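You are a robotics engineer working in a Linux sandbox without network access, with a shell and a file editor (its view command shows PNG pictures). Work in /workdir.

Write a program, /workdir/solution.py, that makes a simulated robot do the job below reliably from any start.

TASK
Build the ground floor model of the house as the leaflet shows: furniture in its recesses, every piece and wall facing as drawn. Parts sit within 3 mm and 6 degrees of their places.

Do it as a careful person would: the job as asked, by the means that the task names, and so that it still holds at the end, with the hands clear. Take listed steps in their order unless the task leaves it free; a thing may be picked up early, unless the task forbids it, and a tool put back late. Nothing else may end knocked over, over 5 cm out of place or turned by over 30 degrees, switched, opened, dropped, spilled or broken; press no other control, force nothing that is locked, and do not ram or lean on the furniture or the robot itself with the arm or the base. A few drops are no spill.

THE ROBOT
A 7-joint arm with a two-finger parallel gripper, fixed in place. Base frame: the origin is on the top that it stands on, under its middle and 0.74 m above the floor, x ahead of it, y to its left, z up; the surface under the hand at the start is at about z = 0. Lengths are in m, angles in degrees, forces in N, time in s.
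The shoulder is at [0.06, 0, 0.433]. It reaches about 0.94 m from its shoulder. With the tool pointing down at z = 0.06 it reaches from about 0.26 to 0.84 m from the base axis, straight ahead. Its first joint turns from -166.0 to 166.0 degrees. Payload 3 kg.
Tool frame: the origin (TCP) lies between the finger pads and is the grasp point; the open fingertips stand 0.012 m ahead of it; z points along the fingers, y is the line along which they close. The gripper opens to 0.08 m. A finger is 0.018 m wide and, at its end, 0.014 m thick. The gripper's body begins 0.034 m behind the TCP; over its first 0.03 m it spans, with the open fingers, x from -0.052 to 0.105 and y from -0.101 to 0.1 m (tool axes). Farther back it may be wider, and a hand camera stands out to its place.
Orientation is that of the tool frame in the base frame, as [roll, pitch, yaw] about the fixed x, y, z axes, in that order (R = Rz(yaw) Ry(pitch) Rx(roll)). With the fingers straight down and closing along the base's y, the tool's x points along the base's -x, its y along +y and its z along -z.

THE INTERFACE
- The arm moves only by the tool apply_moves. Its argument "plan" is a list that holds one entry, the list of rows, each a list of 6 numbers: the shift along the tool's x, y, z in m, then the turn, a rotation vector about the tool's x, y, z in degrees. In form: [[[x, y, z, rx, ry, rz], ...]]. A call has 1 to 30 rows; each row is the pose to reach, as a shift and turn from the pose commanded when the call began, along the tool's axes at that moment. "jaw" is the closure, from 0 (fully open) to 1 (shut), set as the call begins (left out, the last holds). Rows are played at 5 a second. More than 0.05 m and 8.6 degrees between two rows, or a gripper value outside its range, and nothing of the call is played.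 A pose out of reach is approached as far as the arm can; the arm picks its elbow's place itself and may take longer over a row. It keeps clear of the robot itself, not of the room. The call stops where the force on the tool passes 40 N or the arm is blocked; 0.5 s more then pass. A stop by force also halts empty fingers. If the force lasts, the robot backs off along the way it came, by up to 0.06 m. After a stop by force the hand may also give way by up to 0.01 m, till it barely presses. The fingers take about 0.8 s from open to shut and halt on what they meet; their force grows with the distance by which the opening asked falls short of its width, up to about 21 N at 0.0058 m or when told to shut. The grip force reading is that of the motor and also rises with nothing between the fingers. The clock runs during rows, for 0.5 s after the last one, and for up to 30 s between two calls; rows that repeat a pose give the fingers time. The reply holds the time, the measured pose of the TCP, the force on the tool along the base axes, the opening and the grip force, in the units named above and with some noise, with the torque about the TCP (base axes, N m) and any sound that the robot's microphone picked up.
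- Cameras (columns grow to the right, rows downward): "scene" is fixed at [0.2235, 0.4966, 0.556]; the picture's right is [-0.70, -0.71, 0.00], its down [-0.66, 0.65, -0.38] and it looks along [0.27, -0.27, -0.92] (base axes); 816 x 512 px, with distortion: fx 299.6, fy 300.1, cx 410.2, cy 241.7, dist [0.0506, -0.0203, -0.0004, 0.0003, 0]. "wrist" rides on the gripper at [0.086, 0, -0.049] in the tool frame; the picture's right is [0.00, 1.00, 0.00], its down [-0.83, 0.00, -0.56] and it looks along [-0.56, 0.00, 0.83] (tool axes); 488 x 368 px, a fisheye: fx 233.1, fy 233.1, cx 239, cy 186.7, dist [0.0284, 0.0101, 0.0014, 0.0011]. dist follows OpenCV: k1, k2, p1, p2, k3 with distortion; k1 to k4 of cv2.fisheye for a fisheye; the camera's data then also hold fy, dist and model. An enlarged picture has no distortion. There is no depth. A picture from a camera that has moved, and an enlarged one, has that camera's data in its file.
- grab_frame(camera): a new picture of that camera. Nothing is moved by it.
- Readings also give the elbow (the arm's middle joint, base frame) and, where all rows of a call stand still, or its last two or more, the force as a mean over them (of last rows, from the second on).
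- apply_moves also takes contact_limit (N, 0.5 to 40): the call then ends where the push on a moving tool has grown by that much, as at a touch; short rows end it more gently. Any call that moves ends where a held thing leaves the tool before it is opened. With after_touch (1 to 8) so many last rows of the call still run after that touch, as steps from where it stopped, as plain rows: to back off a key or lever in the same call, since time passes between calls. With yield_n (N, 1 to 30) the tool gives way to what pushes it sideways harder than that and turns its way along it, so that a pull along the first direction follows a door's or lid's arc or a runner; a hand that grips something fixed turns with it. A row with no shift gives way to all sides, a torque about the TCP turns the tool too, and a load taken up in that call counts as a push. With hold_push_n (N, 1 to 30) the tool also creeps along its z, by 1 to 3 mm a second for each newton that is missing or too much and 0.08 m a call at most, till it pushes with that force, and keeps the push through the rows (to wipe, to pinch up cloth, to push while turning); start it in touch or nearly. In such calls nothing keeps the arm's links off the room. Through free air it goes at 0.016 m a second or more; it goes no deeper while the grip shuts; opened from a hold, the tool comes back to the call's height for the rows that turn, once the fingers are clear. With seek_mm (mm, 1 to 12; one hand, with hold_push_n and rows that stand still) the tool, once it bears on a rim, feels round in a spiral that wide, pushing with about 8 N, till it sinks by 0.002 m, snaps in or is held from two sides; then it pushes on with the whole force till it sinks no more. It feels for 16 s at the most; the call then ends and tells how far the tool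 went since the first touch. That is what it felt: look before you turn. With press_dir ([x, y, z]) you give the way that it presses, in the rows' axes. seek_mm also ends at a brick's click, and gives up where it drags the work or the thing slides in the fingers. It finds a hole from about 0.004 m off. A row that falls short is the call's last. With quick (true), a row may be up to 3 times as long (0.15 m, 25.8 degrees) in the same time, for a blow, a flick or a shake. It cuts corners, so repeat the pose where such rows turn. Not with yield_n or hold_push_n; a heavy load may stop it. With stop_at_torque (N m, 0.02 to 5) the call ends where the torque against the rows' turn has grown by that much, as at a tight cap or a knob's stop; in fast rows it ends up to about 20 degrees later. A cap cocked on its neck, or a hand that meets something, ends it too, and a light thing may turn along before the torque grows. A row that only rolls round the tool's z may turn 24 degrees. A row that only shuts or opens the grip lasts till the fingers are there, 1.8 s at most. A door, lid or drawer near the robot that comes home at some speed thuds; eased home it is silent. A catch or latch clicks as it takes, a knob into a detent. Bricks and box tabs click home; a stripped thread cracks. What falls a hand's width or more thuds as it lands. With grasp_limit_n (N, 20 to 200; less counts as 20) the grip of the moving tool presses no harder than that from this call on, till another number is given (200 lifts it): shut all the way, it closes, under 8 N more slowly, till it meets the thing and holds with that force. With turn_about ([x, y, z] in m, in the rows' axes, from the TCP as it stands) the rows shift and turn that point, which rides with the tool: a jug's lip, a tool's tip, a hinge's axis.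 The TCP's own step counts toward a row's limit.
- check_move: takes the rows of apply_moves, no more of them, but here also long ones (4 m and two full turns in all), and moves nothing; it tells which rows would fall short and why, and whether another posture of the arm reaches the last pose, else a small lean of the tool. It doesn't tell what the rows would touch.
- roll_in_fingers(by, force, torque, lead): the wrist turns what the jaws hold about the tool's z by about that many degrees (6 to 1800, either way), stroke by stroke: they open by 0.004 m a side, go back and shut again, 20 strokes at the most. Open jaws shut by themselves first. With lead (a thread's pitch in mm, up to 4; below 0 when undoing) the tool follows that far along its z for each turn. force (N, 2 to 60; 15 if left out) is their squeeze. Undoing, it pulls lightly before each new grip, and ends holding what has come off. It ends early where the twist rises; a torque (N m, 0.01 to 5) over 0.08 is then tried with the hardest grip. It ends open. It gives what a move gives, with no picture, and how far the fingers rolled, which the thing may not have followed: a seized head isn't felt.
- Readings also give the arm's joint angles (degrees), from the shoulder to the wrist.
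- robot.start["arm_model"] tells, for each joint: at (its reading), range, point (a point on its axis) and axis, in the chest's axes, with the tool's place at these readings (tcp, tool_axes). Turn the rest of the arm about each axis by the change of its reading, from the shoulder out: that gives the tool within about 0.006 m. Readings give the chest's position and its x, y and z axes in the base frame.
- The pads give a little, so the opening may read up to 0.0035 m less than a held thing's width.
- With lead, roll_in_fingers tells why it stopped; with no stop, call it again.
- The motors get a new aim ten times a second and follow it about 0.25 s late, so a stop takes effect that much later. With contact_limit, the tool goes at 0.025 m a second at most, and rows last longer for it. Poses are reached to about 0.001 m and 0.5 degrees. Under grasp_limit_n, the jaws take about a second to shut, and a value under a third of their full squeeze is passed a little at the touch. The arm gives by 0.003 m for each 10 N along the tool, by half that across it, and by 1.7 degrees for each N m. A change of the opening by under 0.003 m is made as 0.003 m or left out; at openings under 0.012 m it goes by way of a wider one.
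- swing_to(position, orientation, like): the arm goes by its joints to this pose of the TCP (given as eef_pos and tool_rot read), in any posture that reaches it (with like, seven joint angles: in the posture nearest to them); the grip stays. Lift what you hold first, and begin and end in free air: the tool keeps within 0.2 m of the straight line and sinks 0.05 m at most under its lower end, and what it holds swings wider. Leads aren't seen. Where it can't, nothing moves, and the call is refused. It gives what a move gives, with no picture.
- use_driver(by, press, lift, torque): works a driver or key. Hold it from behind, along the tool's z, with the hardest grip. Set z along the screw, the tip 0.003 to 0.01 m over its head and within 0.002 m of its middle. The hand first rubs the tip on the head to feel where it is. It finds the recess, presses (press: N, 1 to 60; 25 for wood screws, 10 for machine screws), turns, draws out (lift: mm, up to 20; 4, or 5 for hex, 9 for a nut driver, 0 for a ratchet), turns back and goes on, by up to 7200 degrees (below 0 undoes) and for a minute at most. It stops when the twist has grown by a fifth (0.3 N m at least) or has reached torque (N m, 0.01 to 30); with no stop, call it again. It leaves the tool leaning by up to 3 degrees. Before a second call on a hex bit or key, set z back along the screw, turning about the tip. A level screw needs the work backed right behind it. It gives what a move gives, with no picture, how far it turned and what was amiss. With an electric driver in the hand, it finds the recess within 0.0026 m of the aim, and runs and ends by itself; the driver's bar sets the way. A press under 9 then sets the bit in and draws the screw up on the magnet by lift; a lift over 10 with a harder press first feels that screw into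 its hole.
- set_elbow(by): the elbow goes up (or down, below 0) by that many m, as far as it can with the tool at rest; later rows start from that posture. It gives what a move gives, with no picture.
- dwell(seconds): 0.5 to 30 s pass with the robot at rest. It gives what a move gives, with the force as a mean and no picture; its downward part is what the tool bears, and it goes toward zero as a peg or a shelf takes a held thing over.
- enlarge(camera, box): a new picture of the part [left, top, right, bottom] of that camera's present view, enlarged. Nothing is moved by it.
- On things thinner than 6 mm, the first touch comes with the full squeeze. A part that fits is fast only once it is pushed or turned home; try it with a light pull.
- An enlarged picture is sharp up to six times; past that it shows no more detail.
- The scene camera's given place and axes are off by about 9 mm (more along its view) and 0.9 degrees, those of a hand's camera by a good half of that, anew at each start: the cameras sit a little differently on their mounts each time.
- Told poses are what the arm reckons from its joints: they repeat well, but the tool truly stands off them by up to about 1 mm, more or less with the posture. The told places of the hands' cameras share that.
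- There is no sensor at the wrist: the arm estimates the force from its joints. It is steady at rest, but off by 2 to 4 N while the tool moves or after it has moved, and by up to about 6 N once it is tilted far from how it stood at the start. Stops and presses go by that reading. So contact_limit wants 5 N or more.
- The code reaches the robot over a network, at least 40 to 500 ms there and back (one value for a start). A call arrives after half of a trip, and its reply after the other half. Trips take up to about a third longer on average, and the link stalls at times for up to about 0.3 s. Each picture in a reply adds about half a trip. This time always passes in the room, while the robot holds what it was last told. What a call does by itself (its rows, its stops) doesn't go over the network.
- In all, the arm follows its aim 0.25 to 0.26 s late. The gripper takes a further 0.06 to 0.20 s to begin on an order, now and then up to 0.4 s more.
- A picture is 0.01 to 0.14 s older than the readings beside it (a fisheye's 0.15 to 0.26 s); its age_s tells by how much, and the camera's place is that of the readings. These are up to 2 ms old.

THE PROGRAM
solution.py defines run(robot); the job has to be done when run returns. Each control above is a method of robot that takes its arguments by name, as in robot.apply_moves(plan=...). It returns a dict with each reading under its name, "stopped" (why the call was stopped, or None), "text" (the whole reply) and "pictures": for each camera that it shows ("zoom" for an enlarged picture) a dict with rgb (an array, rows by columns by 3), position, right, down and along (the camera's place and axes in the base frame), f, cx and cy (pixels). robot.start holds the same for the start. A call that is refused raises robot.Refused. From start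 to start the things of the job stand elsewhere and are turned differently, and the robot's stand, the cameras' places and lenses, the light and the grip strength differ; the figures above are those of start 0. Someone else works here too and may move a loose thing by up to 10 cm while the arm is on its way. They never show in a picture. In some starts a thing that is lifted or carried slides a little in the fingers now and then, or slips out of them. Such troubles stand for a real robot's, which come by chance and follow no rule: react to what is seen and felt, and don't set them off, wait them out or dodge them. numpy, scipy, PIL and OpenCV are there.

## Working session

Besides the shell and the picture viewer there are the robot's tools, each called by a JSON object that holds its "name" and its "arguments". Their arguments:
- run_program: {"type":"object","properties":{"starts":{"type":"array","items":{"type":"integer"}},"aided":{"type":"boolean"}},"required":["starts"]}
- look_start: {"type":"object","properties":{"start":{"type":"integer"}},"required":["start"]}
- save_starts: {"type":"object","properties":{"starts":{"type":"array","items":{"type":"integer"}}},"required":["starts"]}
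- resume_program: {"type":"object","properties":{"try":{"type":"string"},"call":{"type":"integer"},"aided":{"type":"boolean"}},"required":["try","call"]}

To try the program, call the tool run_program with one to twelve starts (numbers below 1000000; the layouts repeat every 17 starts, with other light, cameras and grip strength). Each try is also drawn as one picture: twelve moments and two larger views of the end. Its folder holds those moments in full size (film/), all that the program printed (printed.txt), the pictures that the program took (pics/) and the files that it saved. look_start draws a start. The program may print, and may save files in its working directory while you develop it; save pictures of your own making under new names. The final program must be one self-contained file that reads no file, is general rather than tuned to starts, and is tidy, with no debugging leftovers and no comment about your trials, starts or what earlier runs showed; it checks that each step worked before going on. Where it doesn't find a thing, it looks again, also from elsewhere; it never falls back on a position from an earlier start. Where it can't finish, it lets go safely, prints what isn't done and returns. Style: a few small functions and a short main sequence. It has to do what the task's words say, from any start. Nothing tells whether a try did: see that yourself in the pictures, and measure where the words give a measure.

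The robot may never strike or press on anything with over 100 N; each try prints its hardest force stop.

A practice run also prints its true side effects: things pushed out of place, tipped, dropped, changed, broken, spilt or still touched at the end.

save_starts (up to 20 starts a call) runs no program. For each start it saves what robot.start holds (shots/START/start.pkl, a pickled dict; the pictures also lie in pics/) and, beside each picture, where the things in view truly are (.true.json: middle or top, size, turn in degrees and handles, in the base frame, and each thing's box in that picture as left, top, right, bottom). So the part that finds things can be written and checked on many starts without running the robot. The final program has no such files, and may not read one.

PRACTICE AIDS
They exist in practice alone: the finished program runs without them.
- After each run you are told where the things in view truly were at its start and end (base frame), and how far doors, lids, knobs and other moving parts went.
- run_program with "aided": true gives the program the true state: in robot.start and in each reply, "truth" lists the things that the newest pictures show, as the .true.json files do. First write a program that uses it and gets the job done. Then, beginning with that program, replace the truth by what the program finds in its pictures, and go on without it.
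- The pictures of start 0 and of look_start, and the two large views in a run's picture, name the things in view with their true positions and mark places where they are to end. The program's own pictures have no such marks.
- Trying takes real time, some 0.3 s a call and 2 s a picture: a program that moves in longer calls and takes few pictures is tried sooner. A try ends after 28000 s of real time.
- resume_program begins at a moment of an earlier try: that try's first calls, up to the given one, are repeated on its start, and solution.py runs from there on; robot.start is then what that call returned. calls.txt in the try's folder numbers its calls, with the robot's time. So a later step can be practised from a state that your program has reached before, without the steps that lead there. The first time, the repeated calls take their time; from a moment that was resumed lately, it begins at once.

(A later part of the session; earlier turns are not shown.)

View /workdir/pics/m0.png

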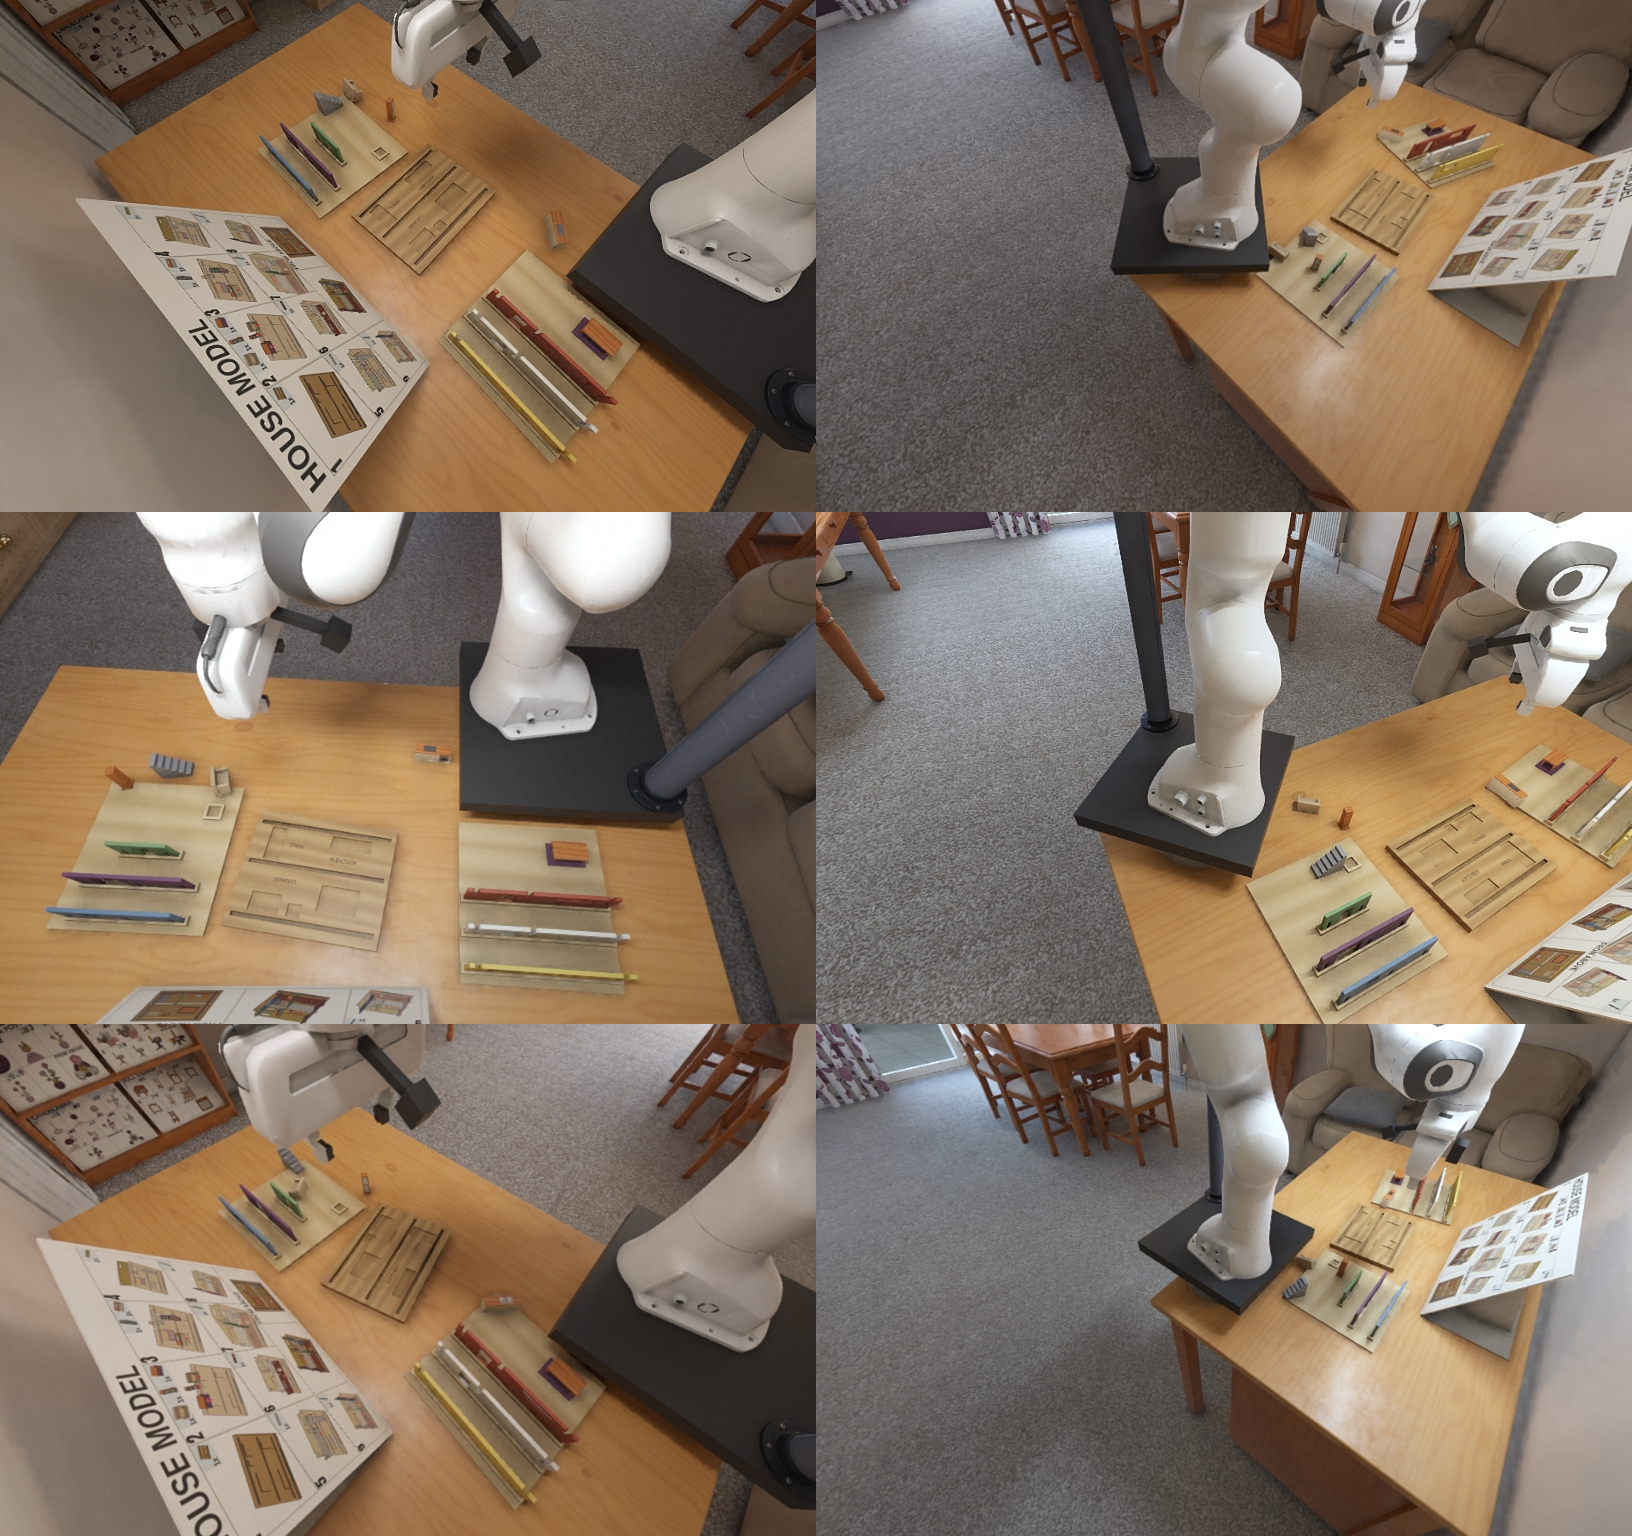

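View /workdir/pics/m1.png

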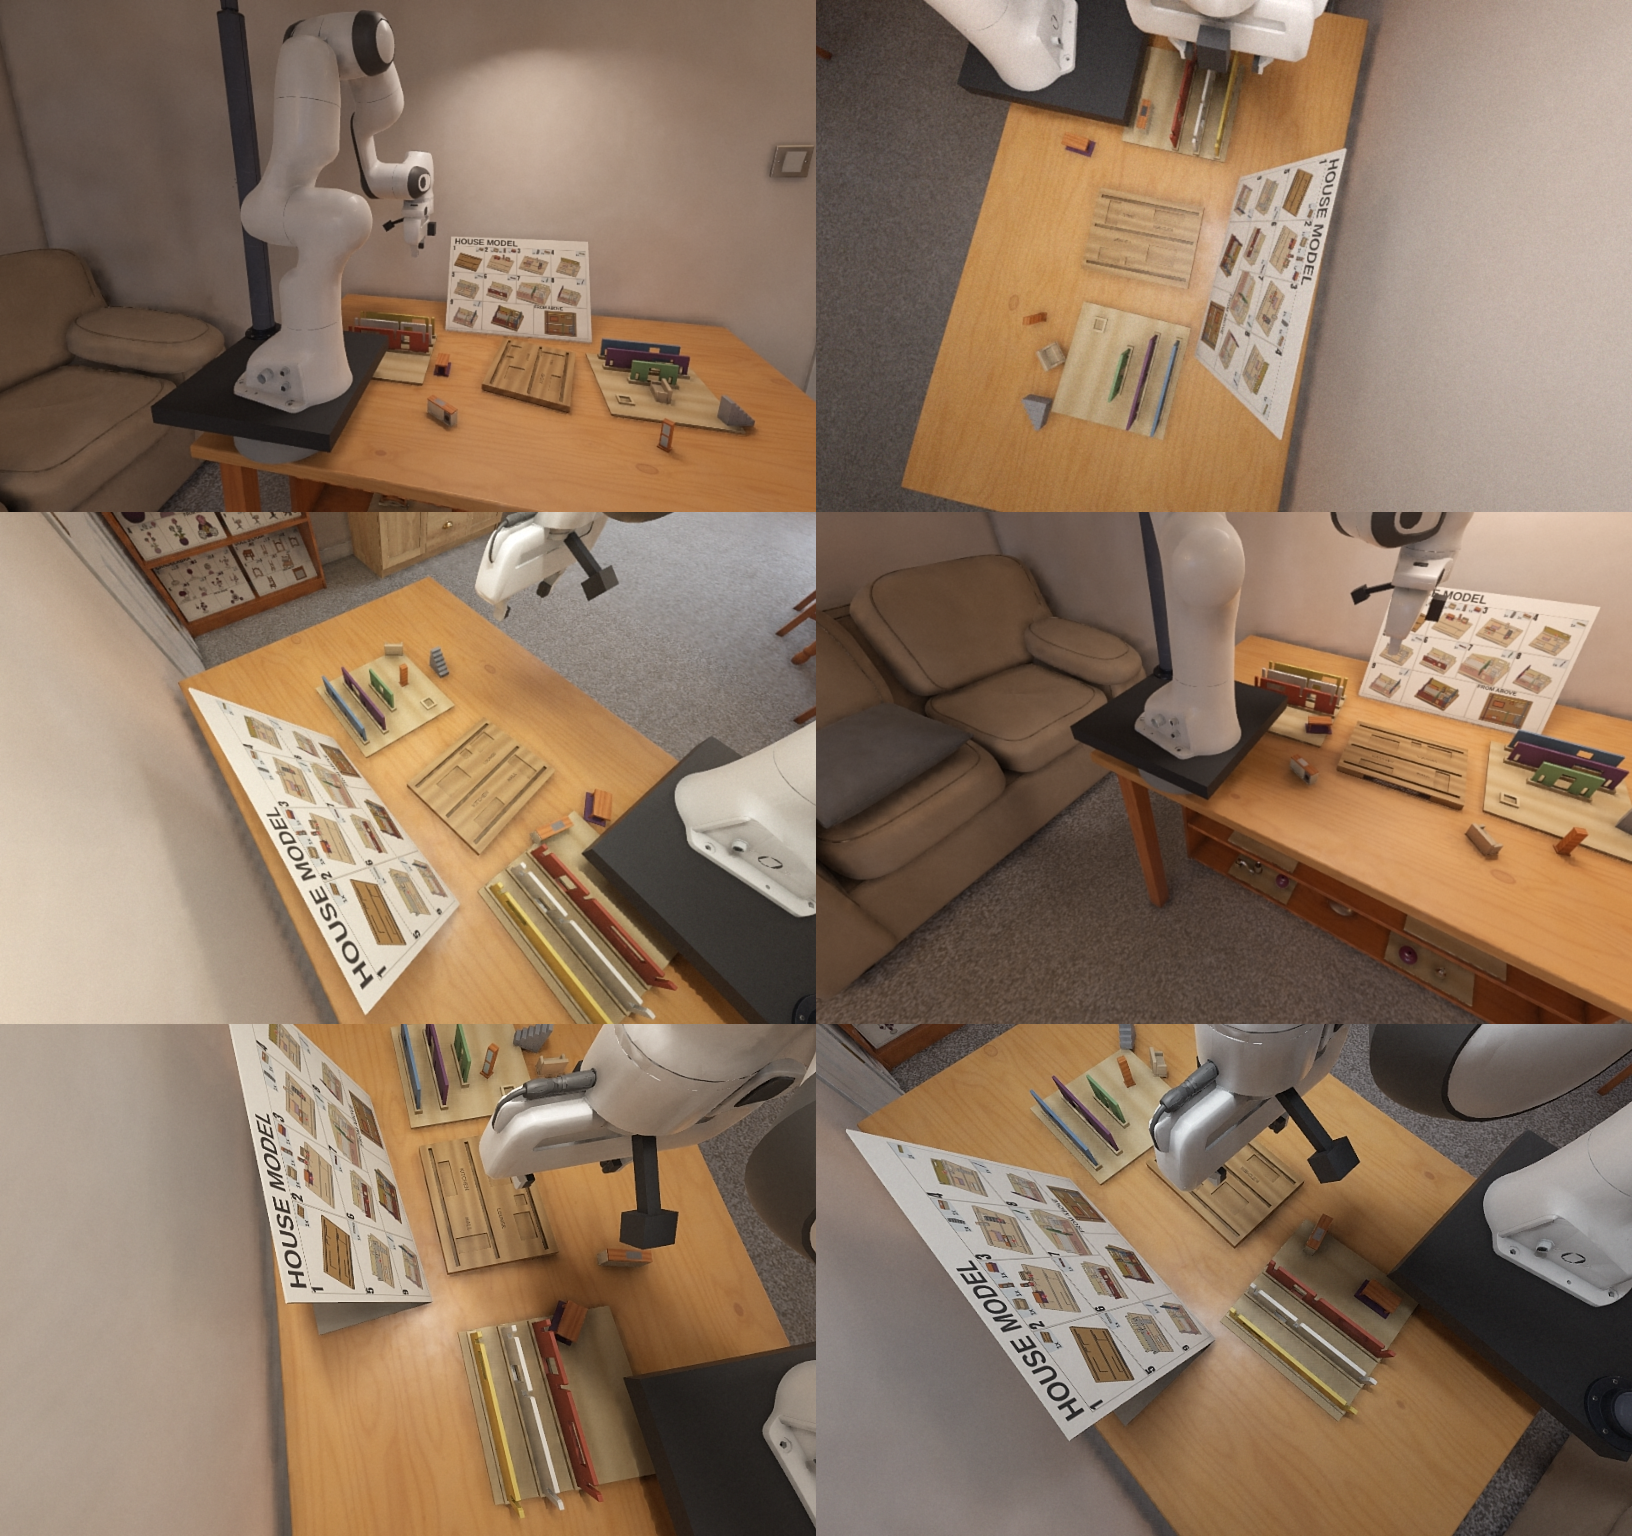

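View /workdir/pics/m2.png

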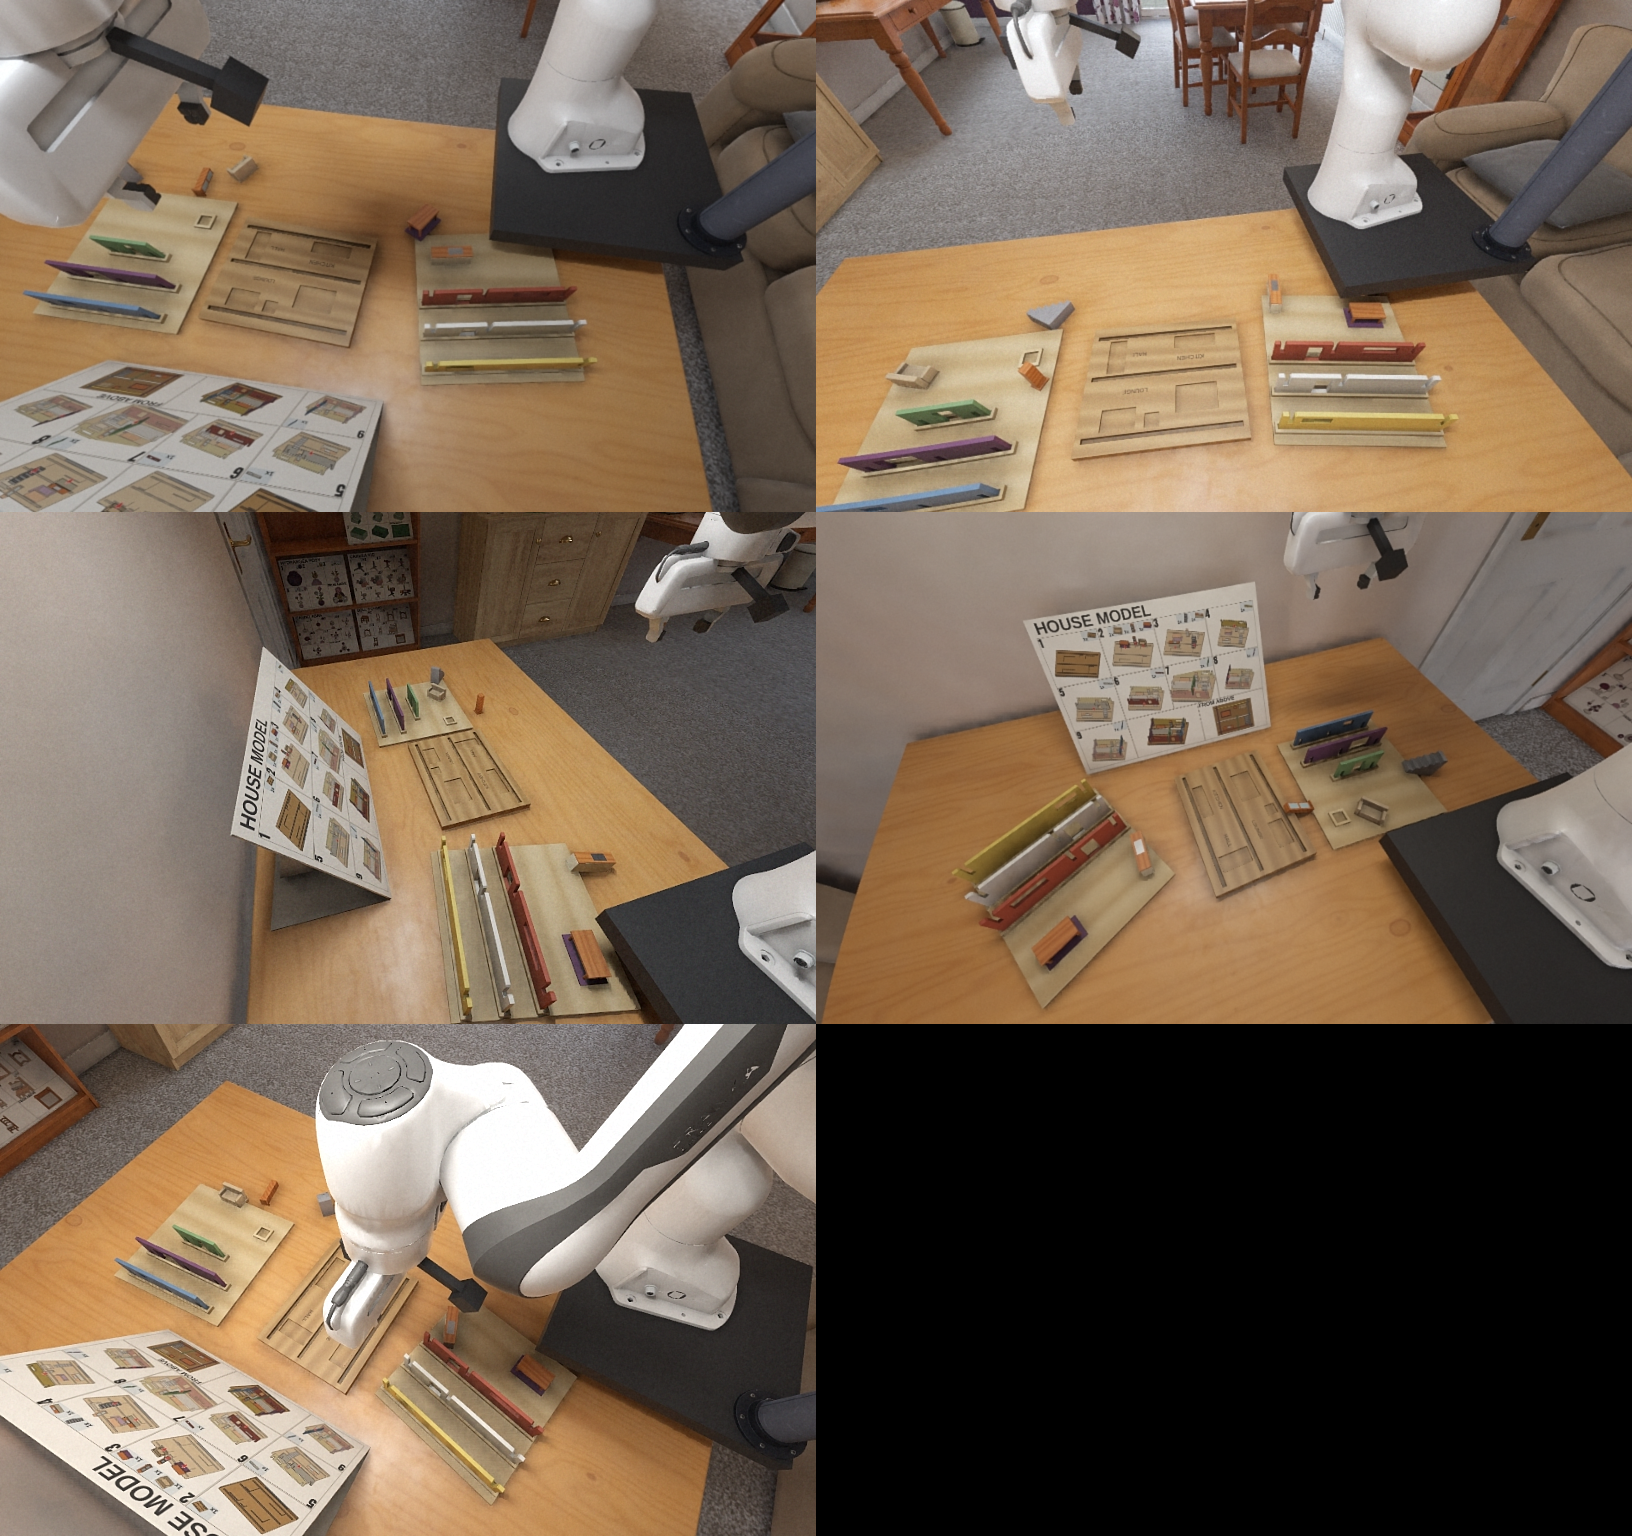

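```bash
cd /workdir; cat > solution.py <<'EOF'
import numpy as np, cv2, pickle, os, sys, time
from scipy.spatial.transform import Rotation as Rot

def pose(r):
    return np.array(r['eef_pos']), Rot.from_euler('xyz', r['tool_rot'], degrees=True).as_matrix()

def run(robot):
    print(os.getcwd(), os.listdir('.'), sys.version, os.cpu_count())
    print([a for a in dir(robot) if not a.startswith('_')])
    st = robot.start
    print(st.get('truth'))
    r = robot.enlarge(camera='scene', box=[200, 60, 470, 270])
    print(r['text']); print({k:(v if k!='rgb' else v.shape) for k,v in r['pictures']['zoom'].items()}, list(r))
    for box in ([215,100,340,175],[330,80,455,160],[235,165,360,245],[330,150,460,230]):
        r = robot.enlarge(camera='scene', box=box)
        print({k:(v if k!='rgb' else v.shape) for k,v in r['pictures']['zoom'].items()})
    r = robot.enlarge(camera='wrist', box=[200, 60, 320, 150])
    print({k:(v if k!='rgb' else v.shape) for k,v in r['pictures']['zoom'].items()})
    r = robot.apply_moves(plan=[[[0,0,-0.02,0,0,0]]])
    print(r['text'], list(r), list(r['pictures']))
    print(r.get('truth'))
    r = robot.check_move(plan=[[[0,0,-0.02,0,0,0],[-0.9,0,0,0,0,0]]])
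    print(r)
EOF
```

```text
(no output)
```

{"name": "run_program", "arguments": {"starts": [15], "aided": true}}

```text
start 15: the program ran to its end; ended at 2 s after 8 calls; force stops 0; side effects: none; picture: runs/003_start15/film.png
truly, at the start (base frame, m): model base middle [0.287, 0.401, 0.009], turned -176.0 degrees; front door wall middle [0.274, 0.71, 0.04], turned -61.0 degrees; spine wall middle [0.318, 0.734, 0.04], turned -61.0 degrees; lounge wall middle [0.362, 0.758, 0.04], turned -61.0 degrees; kitchen wall middle [0.3, 0.145, 0.036], turned -90.0 degrees; patio door wall middle [0.35, 0.145, 0.036], turned -90.0 degrees; gable wall middle [0.4, 0.145, 0.036], turned -90.0 degrees; model table middle [0.175, 0.724, 0.023], turned -61.0 degrees; model kitchen middle [0.264, 0.588, 0.025], turned -174.0 degrees; model cabinet middle [0.259, 0.292, 0.02], turned -3.0 degrees; model sofa middle [0.21, 0.169, 0.025], turned -138.0 degrees; model staircase middle [0.267, 0.015, 0.032], turned 162.0 degrees; parts board middle [0.295, 0.145, 0.009], turned -90.0 degrees; leaflet middle [0.572, 0.465, 0.133], turned -90.0 degrees
truly, at the end (base frame, m): model base middle [0.287, 0.401, 0.009], turned -176.0 degrees; front door wall middle [0.274, 0.71, 0.04], turned -61.0 degrees; spine wall middle [0.318, 0.734, 0.04], turned -61.0 degrees; lounge wall middle [0.362, 0.758, 0.04], turned -61.0 degrees; kitchen wall middle [0.3, 0.145, 0.036], turned -90.0 degrees; patio door wall middle [0.35, 0.145, 0.036], turned -90.0 degrees; gable wall middle [0.4, 0.145, 0.036], turned -90.0 degrees; model table middle [0.175, 0.724, 0.023], turned -61.0 degrees; model kitchen middle [0.264, 0.588, 0.025], turned -174.0 degrees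; model cabinet middle [0.259, 0.292, 0.02], turned -3.0 degrees; model sofa middle [0.21, 0.169, 0.025], turned -138.0 degrees; model staircase middle [0.267, 0.015, 0.032], turned 162.0 degrees; parts board middle [0.295, 0.145, 0.009], turned -90.0 degrees; leaflet middle [0.572, 0.465, 0.133], turned -90.0 degrees
ot_top_z': [0.0, 0.017]}, {'name': 'leaflet', 'centre': [0.572, 0.465, 0.133], 'size': [0.42, 0.193, 0.265], 'yaw': -90.0, 'tilt': 0, 'foot_top_z': [0.0, 0.265]}]
{'stopped': None, 'text': 'would fall short: row 2 (row 2: the arm is stretched; short by 0.547 m and 0.0 degrees; no clear posture reaches the last pose from here)', 'would fall short': 'row 2 (row 2: the arm is stretched; short by 0.547 m and 0.0 degrees; no clear posture reaches the last pose from here)', 'truth': [{'name': 'model base', 'centre': [0.287, 0.401, 0.009], 'size': [0.244, 0.19, 0.018], 'yaw': -176.0, 'tilt': 0, 'foot_top_z': [0.0, 0.018]}, {'name': 'front door wall', 'centre': [0.274, 0.71, 0.04], 'size': [0.226, 0.006, 0.063], 'yaw': -61.0, 'tilt': 0, 'foot_top_z': [0.008, 0.071]}, {'name': 'spine wall', 'centre': [0.318, 0.734, 0.04], 'size': [0.226, 0.006, 0.063], 'yaw': -61.0, 'tilt': 0, 'foot_top_z': [0.008, 0.071]}, {'name': 'lounge wall', 'centre': [0.362, 0.758, 0.04], 'size': [0.226, 0.006, 0.063], 'yaw': -61.0, 'tilt': 0, 'foot_top_z': [0.008, 0.071]}, {'name': 'kitchen wall', 'centre': [0.3, 0.145, 0.036], 'size': [0.094, 0.006, 0.056], 'yaw': -90.0, 'tilt': 0, 'foot_top_z': [0.008, 0.064]}, {'name': 'patio door wall', 'centre': [0.35, 0.145, 0.036], 'size': [0.178, 0.006, 0.056], 'yaw': -90.0, 'tilt': 0, 'foot_top_z': [0.008, 0.064]}, {'name': 'gable wall', 'centre': [0.4, 0.145, 0.036], 'size': [0.178, 0.006, 0.056], 'yaw': -90.0, 'tilt': 0, 'foot_top_z': [0.008, 0.064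]}, {'name': 'model table', 'centre': [0.175, 0.724, 0.023], 'size': [0.062, 0.038, 0.03], 'yaw': -61.0, 'tilt': 0, 'foot_top_z': [0.008, 0.038]}, {'name': 'model kitchen', 'centre': [0.264, 0.588, 0.025], 'size': [0.068, 0.02, 0.033], 'yaw': -174.0, 'tilt': 0, 'foot_top_z': [0.008, 0.041]}, {'name': 'model cabinet', 'centre': [0.259, 0.292, 0.02], 'size': [0.02, 0.018, 0.058], 'yaw': -3.0, 'tilt': 66, 'foot_top_z': [0.0, 0.04]}, {'name': 'model sofa', 'centre': [0.21, 0.169, 0.025], 'size': [0.048, 0.028, 0.033], 'yaw': -138.0, 'tilt': 0, 'foot_top_z': [0.008, 0.041]}, {'name': 'model staircase', 'centre': [0.267, 0.015, 0.032], 'size': [0.026, 0.054, 0.052], 'yaw': 162.0, 'tilt': 15, 'foot_top_z': [0.0, 0.065]}, {'name': 'parts board', 'centre': [0.295, 0.145, 0.009], 'size': [0.24, 0.25, 0.017], 'yaw': -90.0, 'tilt': 0, 'foot_top_z': [0.0, 0.017]}, {'name': 'leaflet', 'centre': [0.572, 0.465, 0.133], 'size': [0.42, 0.193, 0.265], 'yaw': -90.0, 'tilt': 0, 'foot_top_z': [0.0, 0.265]}], 'pictures': {}}
```

```bash
cd /workdir; ls -R runs/003_start15; cut -c1-900 runs/003_start15/printed.txt; cat runs/003_start15/calls.txt
```

```text
runs/003_start15:
calls.txt
film
film.png
pics
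printed.txt
solution.py

runs/003_start15/film:
00_0s.png
01_0s.png
02_0s.png
03_0s.png
04_0s.png
05_0s.png
06_2s.png
07_2s.png
08_2s.png
09_2s.png
10_2s.png
11_2s.png

runs/003_start15/pics:
000_scene.json
000_scene.png
000_wrist.json
000_wrist.png
001_zoom.json
001_zoom.png
002_zoom.json
002_zoom.png
003_zoom.json
003_zoom.png
004_zoom.json
004_zoom.png
005_zoom.json
005_zoom.png
006_zoom.json
006_zoom.png
/workdir/runs/003_start15 ['.link', 'solution.py', 'printed.txt', 'pics'] 3.13.15 (main, Aug  5 2026, 12:25:43) [GCC 15.3.0] 2
['Refused', 'start']
[{'name': 'model base', 'centre': [0.287, 0.401, 0.009], 'size': [0.244, 0.19, 0.018], 'yaw': -176.0, 'tilt': 0, 'foot_top_z': [0.0, 0.018]}, {'name': 'front door wall', 'centre': [0.274, 0.71, 0.04], 'size': [0.226, 0.006, 0.063], 'yaw': -61.0, 'tilt': 0, 'foot_top_z': [0.008, 0.071]}, {'name': 'spine wall', 'centre': [0.318, 0.734, 0.04], 'size': [0.226, 0.006, 0.063], 'yaw': -61.0, 'tilt': 0, 'foot_top_z': [0.008, 0.071]}, {'name': 'lounge wall', 'centre': [0.362, 0.758, 0.04], 'size': [0.226, 0.006, 0.063], 'yaw': -61.0, 'tilt': 0, 'foot_top_z': [0.008, 0.071]}, {'name': 'kitchen wall', 'centre': [0.3, 0.145, 0.036], 'size': [0.094, 0.006, 0.056], 'yaw': -90.0, 'tilt': 0, 'foot_top_z': [0.008, 0.064]}, {'name': 'patio door wall', 'centre': [0.35, 0.145, 0.036], 'size': [0.178, 0.006, 0.056], 'yaw': -90.0, 'tilt': 0, 'foot_top_z': [0.008, 0.064]}, {'name': 'gable wall', 'centre': [0.4
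2.47 times; it has an f, cx and cy of its own
{'position': array([0.0572, 0.4979, 0.5575]), 'right': array([-0.2909, -0.9568,  0.    ]), 'down': array([-0.776 ,  0.2359, -0.585 ]), 'along': array([ 0.5597, -0.1702, -0.811 ]), 'f': 766.6, 'cx': 589.1, 'cy': 440.2, 'age_s': 0.043, 'rgb': (510, 816, 3)} ['stopped', 'text', '2.47 times; it has an f, cx and cy of its own', 'truth', 'pictures']
{'position': array([0.0572, 0.4979, 0.5575]), 'right': array([-0.2909, -0.9568,  0.    ]), 'down': array([-0.776 ,  0.2359, -0.585 ]), 'along': array([ 0.5597, -0.1702, -0.811 ]), 'f': 2070.0, 'cx': 1278.3, 'cy': 938.6, 'age_s': 0.049, 'rgb': (510, 816, 3)}
{'position': array([0.0572, 0.4979, 0.5575]), 'right': array([-0.2909, -0.9568,  0.    ]), 'down': array([-0.776 ,  0.2359, -0.585 ]), 'along': array([ 0.5597, -0.1702, -0.811 ]), 'f': 2021.1, 'cx': 522.0, 'cy': 1037.2, 'age_s': 0.032, 'rgb': (510, 816, 3)}
{'position': array([0.0572, 0.4979, 0.5575]), 'right': array([-0.2909, -0.9568,  0.    ]), 'down': array([-0.776 ,  0.2359, -0.585 ]), 'along': array([ 0.5597, -0.1702, -0.811 ]), 'f': 1992.8, 'cx': 1122.9, 'cy': 489.0, 'age_s': 0.048, 'rgb': (510, 816, 3)}
{'position': array([0.0572, 0.4979, 0.5575]), 'right': array([-0.2909, -0.9568,  0.    ]), 'down': array([-0.776 ,  0.2359, -0.585 ]), 'along': array([ 0.5597, -0.1702, -0.811 ]), 'f': 1955.2, 'cx': 503.0, 'cy': 578.4, 'age_s': 0.031, 'rgb': (510, 816, 3)}
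{'position': array([0.4041, 0.1614, 0.3538]), 'right': array([-8.0e-04,  1.0e+00, -1.2e-03]), 'down': array([0.8268, 0.0013, 0.5624]), 'along': array([ 5.624e-01, -6.000e-04, -8.268e-01]), 'f': 835.8, 'cx': 154.9, 'cy': 570.7, 'age_s': 0.216, 'rgb': (488, 488, 3)}
time: 1.7
eef_pos: [0.4894, 0.1618, 0.3248]
tool_rot: [180.0, 0.1, -180.0]
force: [0.3, 0.3, -0.2]
ft_torque: [-0.02, 0.19, 0.03]
grip_width: 0.08
finger_force: 0.0
joint angles: [18.4, -6.2, 2.3, 143.1, 0.3, 43.0, 20.4]
elbow: [0.105, 0.0181, 0.7562]
joints allow a turn about the tool's z of: [100.0, -230.0]
chest position: [-0.0, 0.0001, 0.433]
chest axes: [[1.0, 0.0, 0.0], [0.0, 1.0, 0.0], [0.0, 0.0, 1.0]] ['stopped', 'text', 'time', 'eef_pos', 'tool_rot', 'force', 'ft_torque', 'grip_width', 'finger_force', 'joint angles', 'elbow', "joints allow a turn about the tool's z of", 'chest position', 'chest axes', 'truth', 'pictures'] []
[{'name': 'model base', 'centre': [0.287, 0.401, 0.009], 'size': [0.244, 0.19, 0.018], 'yaw': -176.0, 'tilt': 0, 'foot_top_z': [0.0, 0.018]}, {'name': 'front door wall', 'centre': [0.274, 0.71, 0.04], 'size': [0.226, 0.006, 0.063], 'yaw': -61.0, 'tilt': 0, 'foot_top_z': [0.008, 0.071]}, {'name': 'spine wall', 'centre': [0.318, 0.734, 0.04], 'size': [0.226, 0.006, 0.063], 'yaw': -61.0, 'tilt': 0, 'foot_top_z': [0.008, 0.071]}, {'name': 'lounge wall', 'centre': [0.362, 0.758, 0.04], 'size': [0.226, 0.006, 0.063], 'yaw': -61.0, 'tilt': 0, 'foot_top_z': [0.008, 0.071]}, {'name': 'kitchen wall', 'centre': [0.3, 0.145, 0.036], 'size': [0.094, 0.006, 0.056], 'yaw': -90.0, 'tilt': 0, 'foot_top_z': [0.008, 0.064]}, {'name': 'patio door wall', 'centre': [0.35, 0.145, 0.036], 'size': [0.178, 0.006, 0.056], 'yaw': -90.0, 'tilt': 0, 'foot_top_z': [0.008, 0.064]}, {'name': 'gable wall', 'centre':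 [0.4
{'stopped': None, 'text': 'would fall short: row 2 (row 2: the arm is stretched; short by 0.547 m and 0.0 degrees; no clear posture reaches the last pose from here)', 'would fall short': 'row 2 (row 2: the arm is stretched; short by 0.547 m and 0.0 degrees; no clear posture reaches the last pose from here)', 'truth': [{'name': 'model base', 'centre': [0.287, 0.401, 0.009], 'size': [0.244, 0.19, 0.018], 'yaw': -176.0, 'tilt': 0, 'foot_top_z': [0.0, 0.018]}, {'name': 'front door wall', 'centre': [0.274, 0.71, 0.04], 'size': [0.226, 0.006, 0.063], 'yaw': -61.0, 'tilt': 0, 'foot_top_z': [0.008, 0.071]}, {'name': 'spine wall', 'centre': [0.318, 0.734, 0.04], 'size': [0.226, 0.006, 0.063], 'yaw': -61.0, 'tilt': 0, 'foot_top_z': [0.008, 0.071]}, {'name': 'lounge wall', 'centre': [0.362, 0.758, 0.04], 'size': [0.226, 0.006, 0.063], 'yaw': -61.0, 'tilt': 0, 'foot_top_z': [0.008, 0.071]}, {'name':
1 0.1 s enlarge
2 0.2 s enlarge
3 0.4 s enlarge
4 0.5 s enlarge
5 0.7 s enlarge
6 0.8 s enlarge
7 1.7 s apply_moves
8 1.7 s check_move
```

View /workdir/runs/003_start15/film.png

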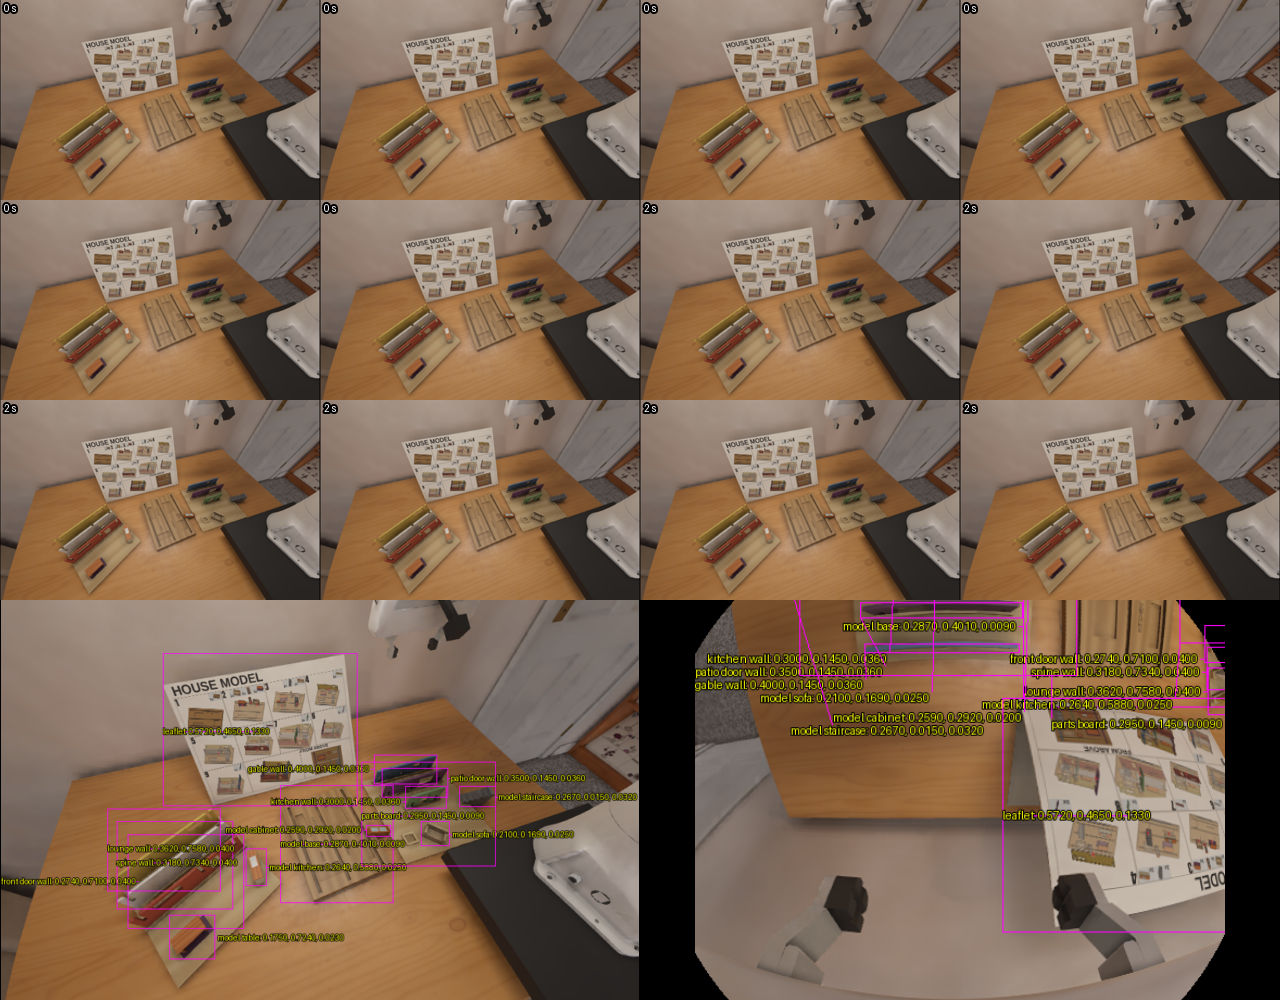

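```bash
cd /workdir; python3 -c "
import cv2,numpy as np
ims=[cv2.imread(f'runs/003_start15/pics/00{i}_zoom.png') for i in (2,3,4,5)]
cv2.imwrite('pics/a.png',np.vstack([np.hstack(ims[:2]),np.hstack(ims[2:])]))"
```

```text
(no output)
```

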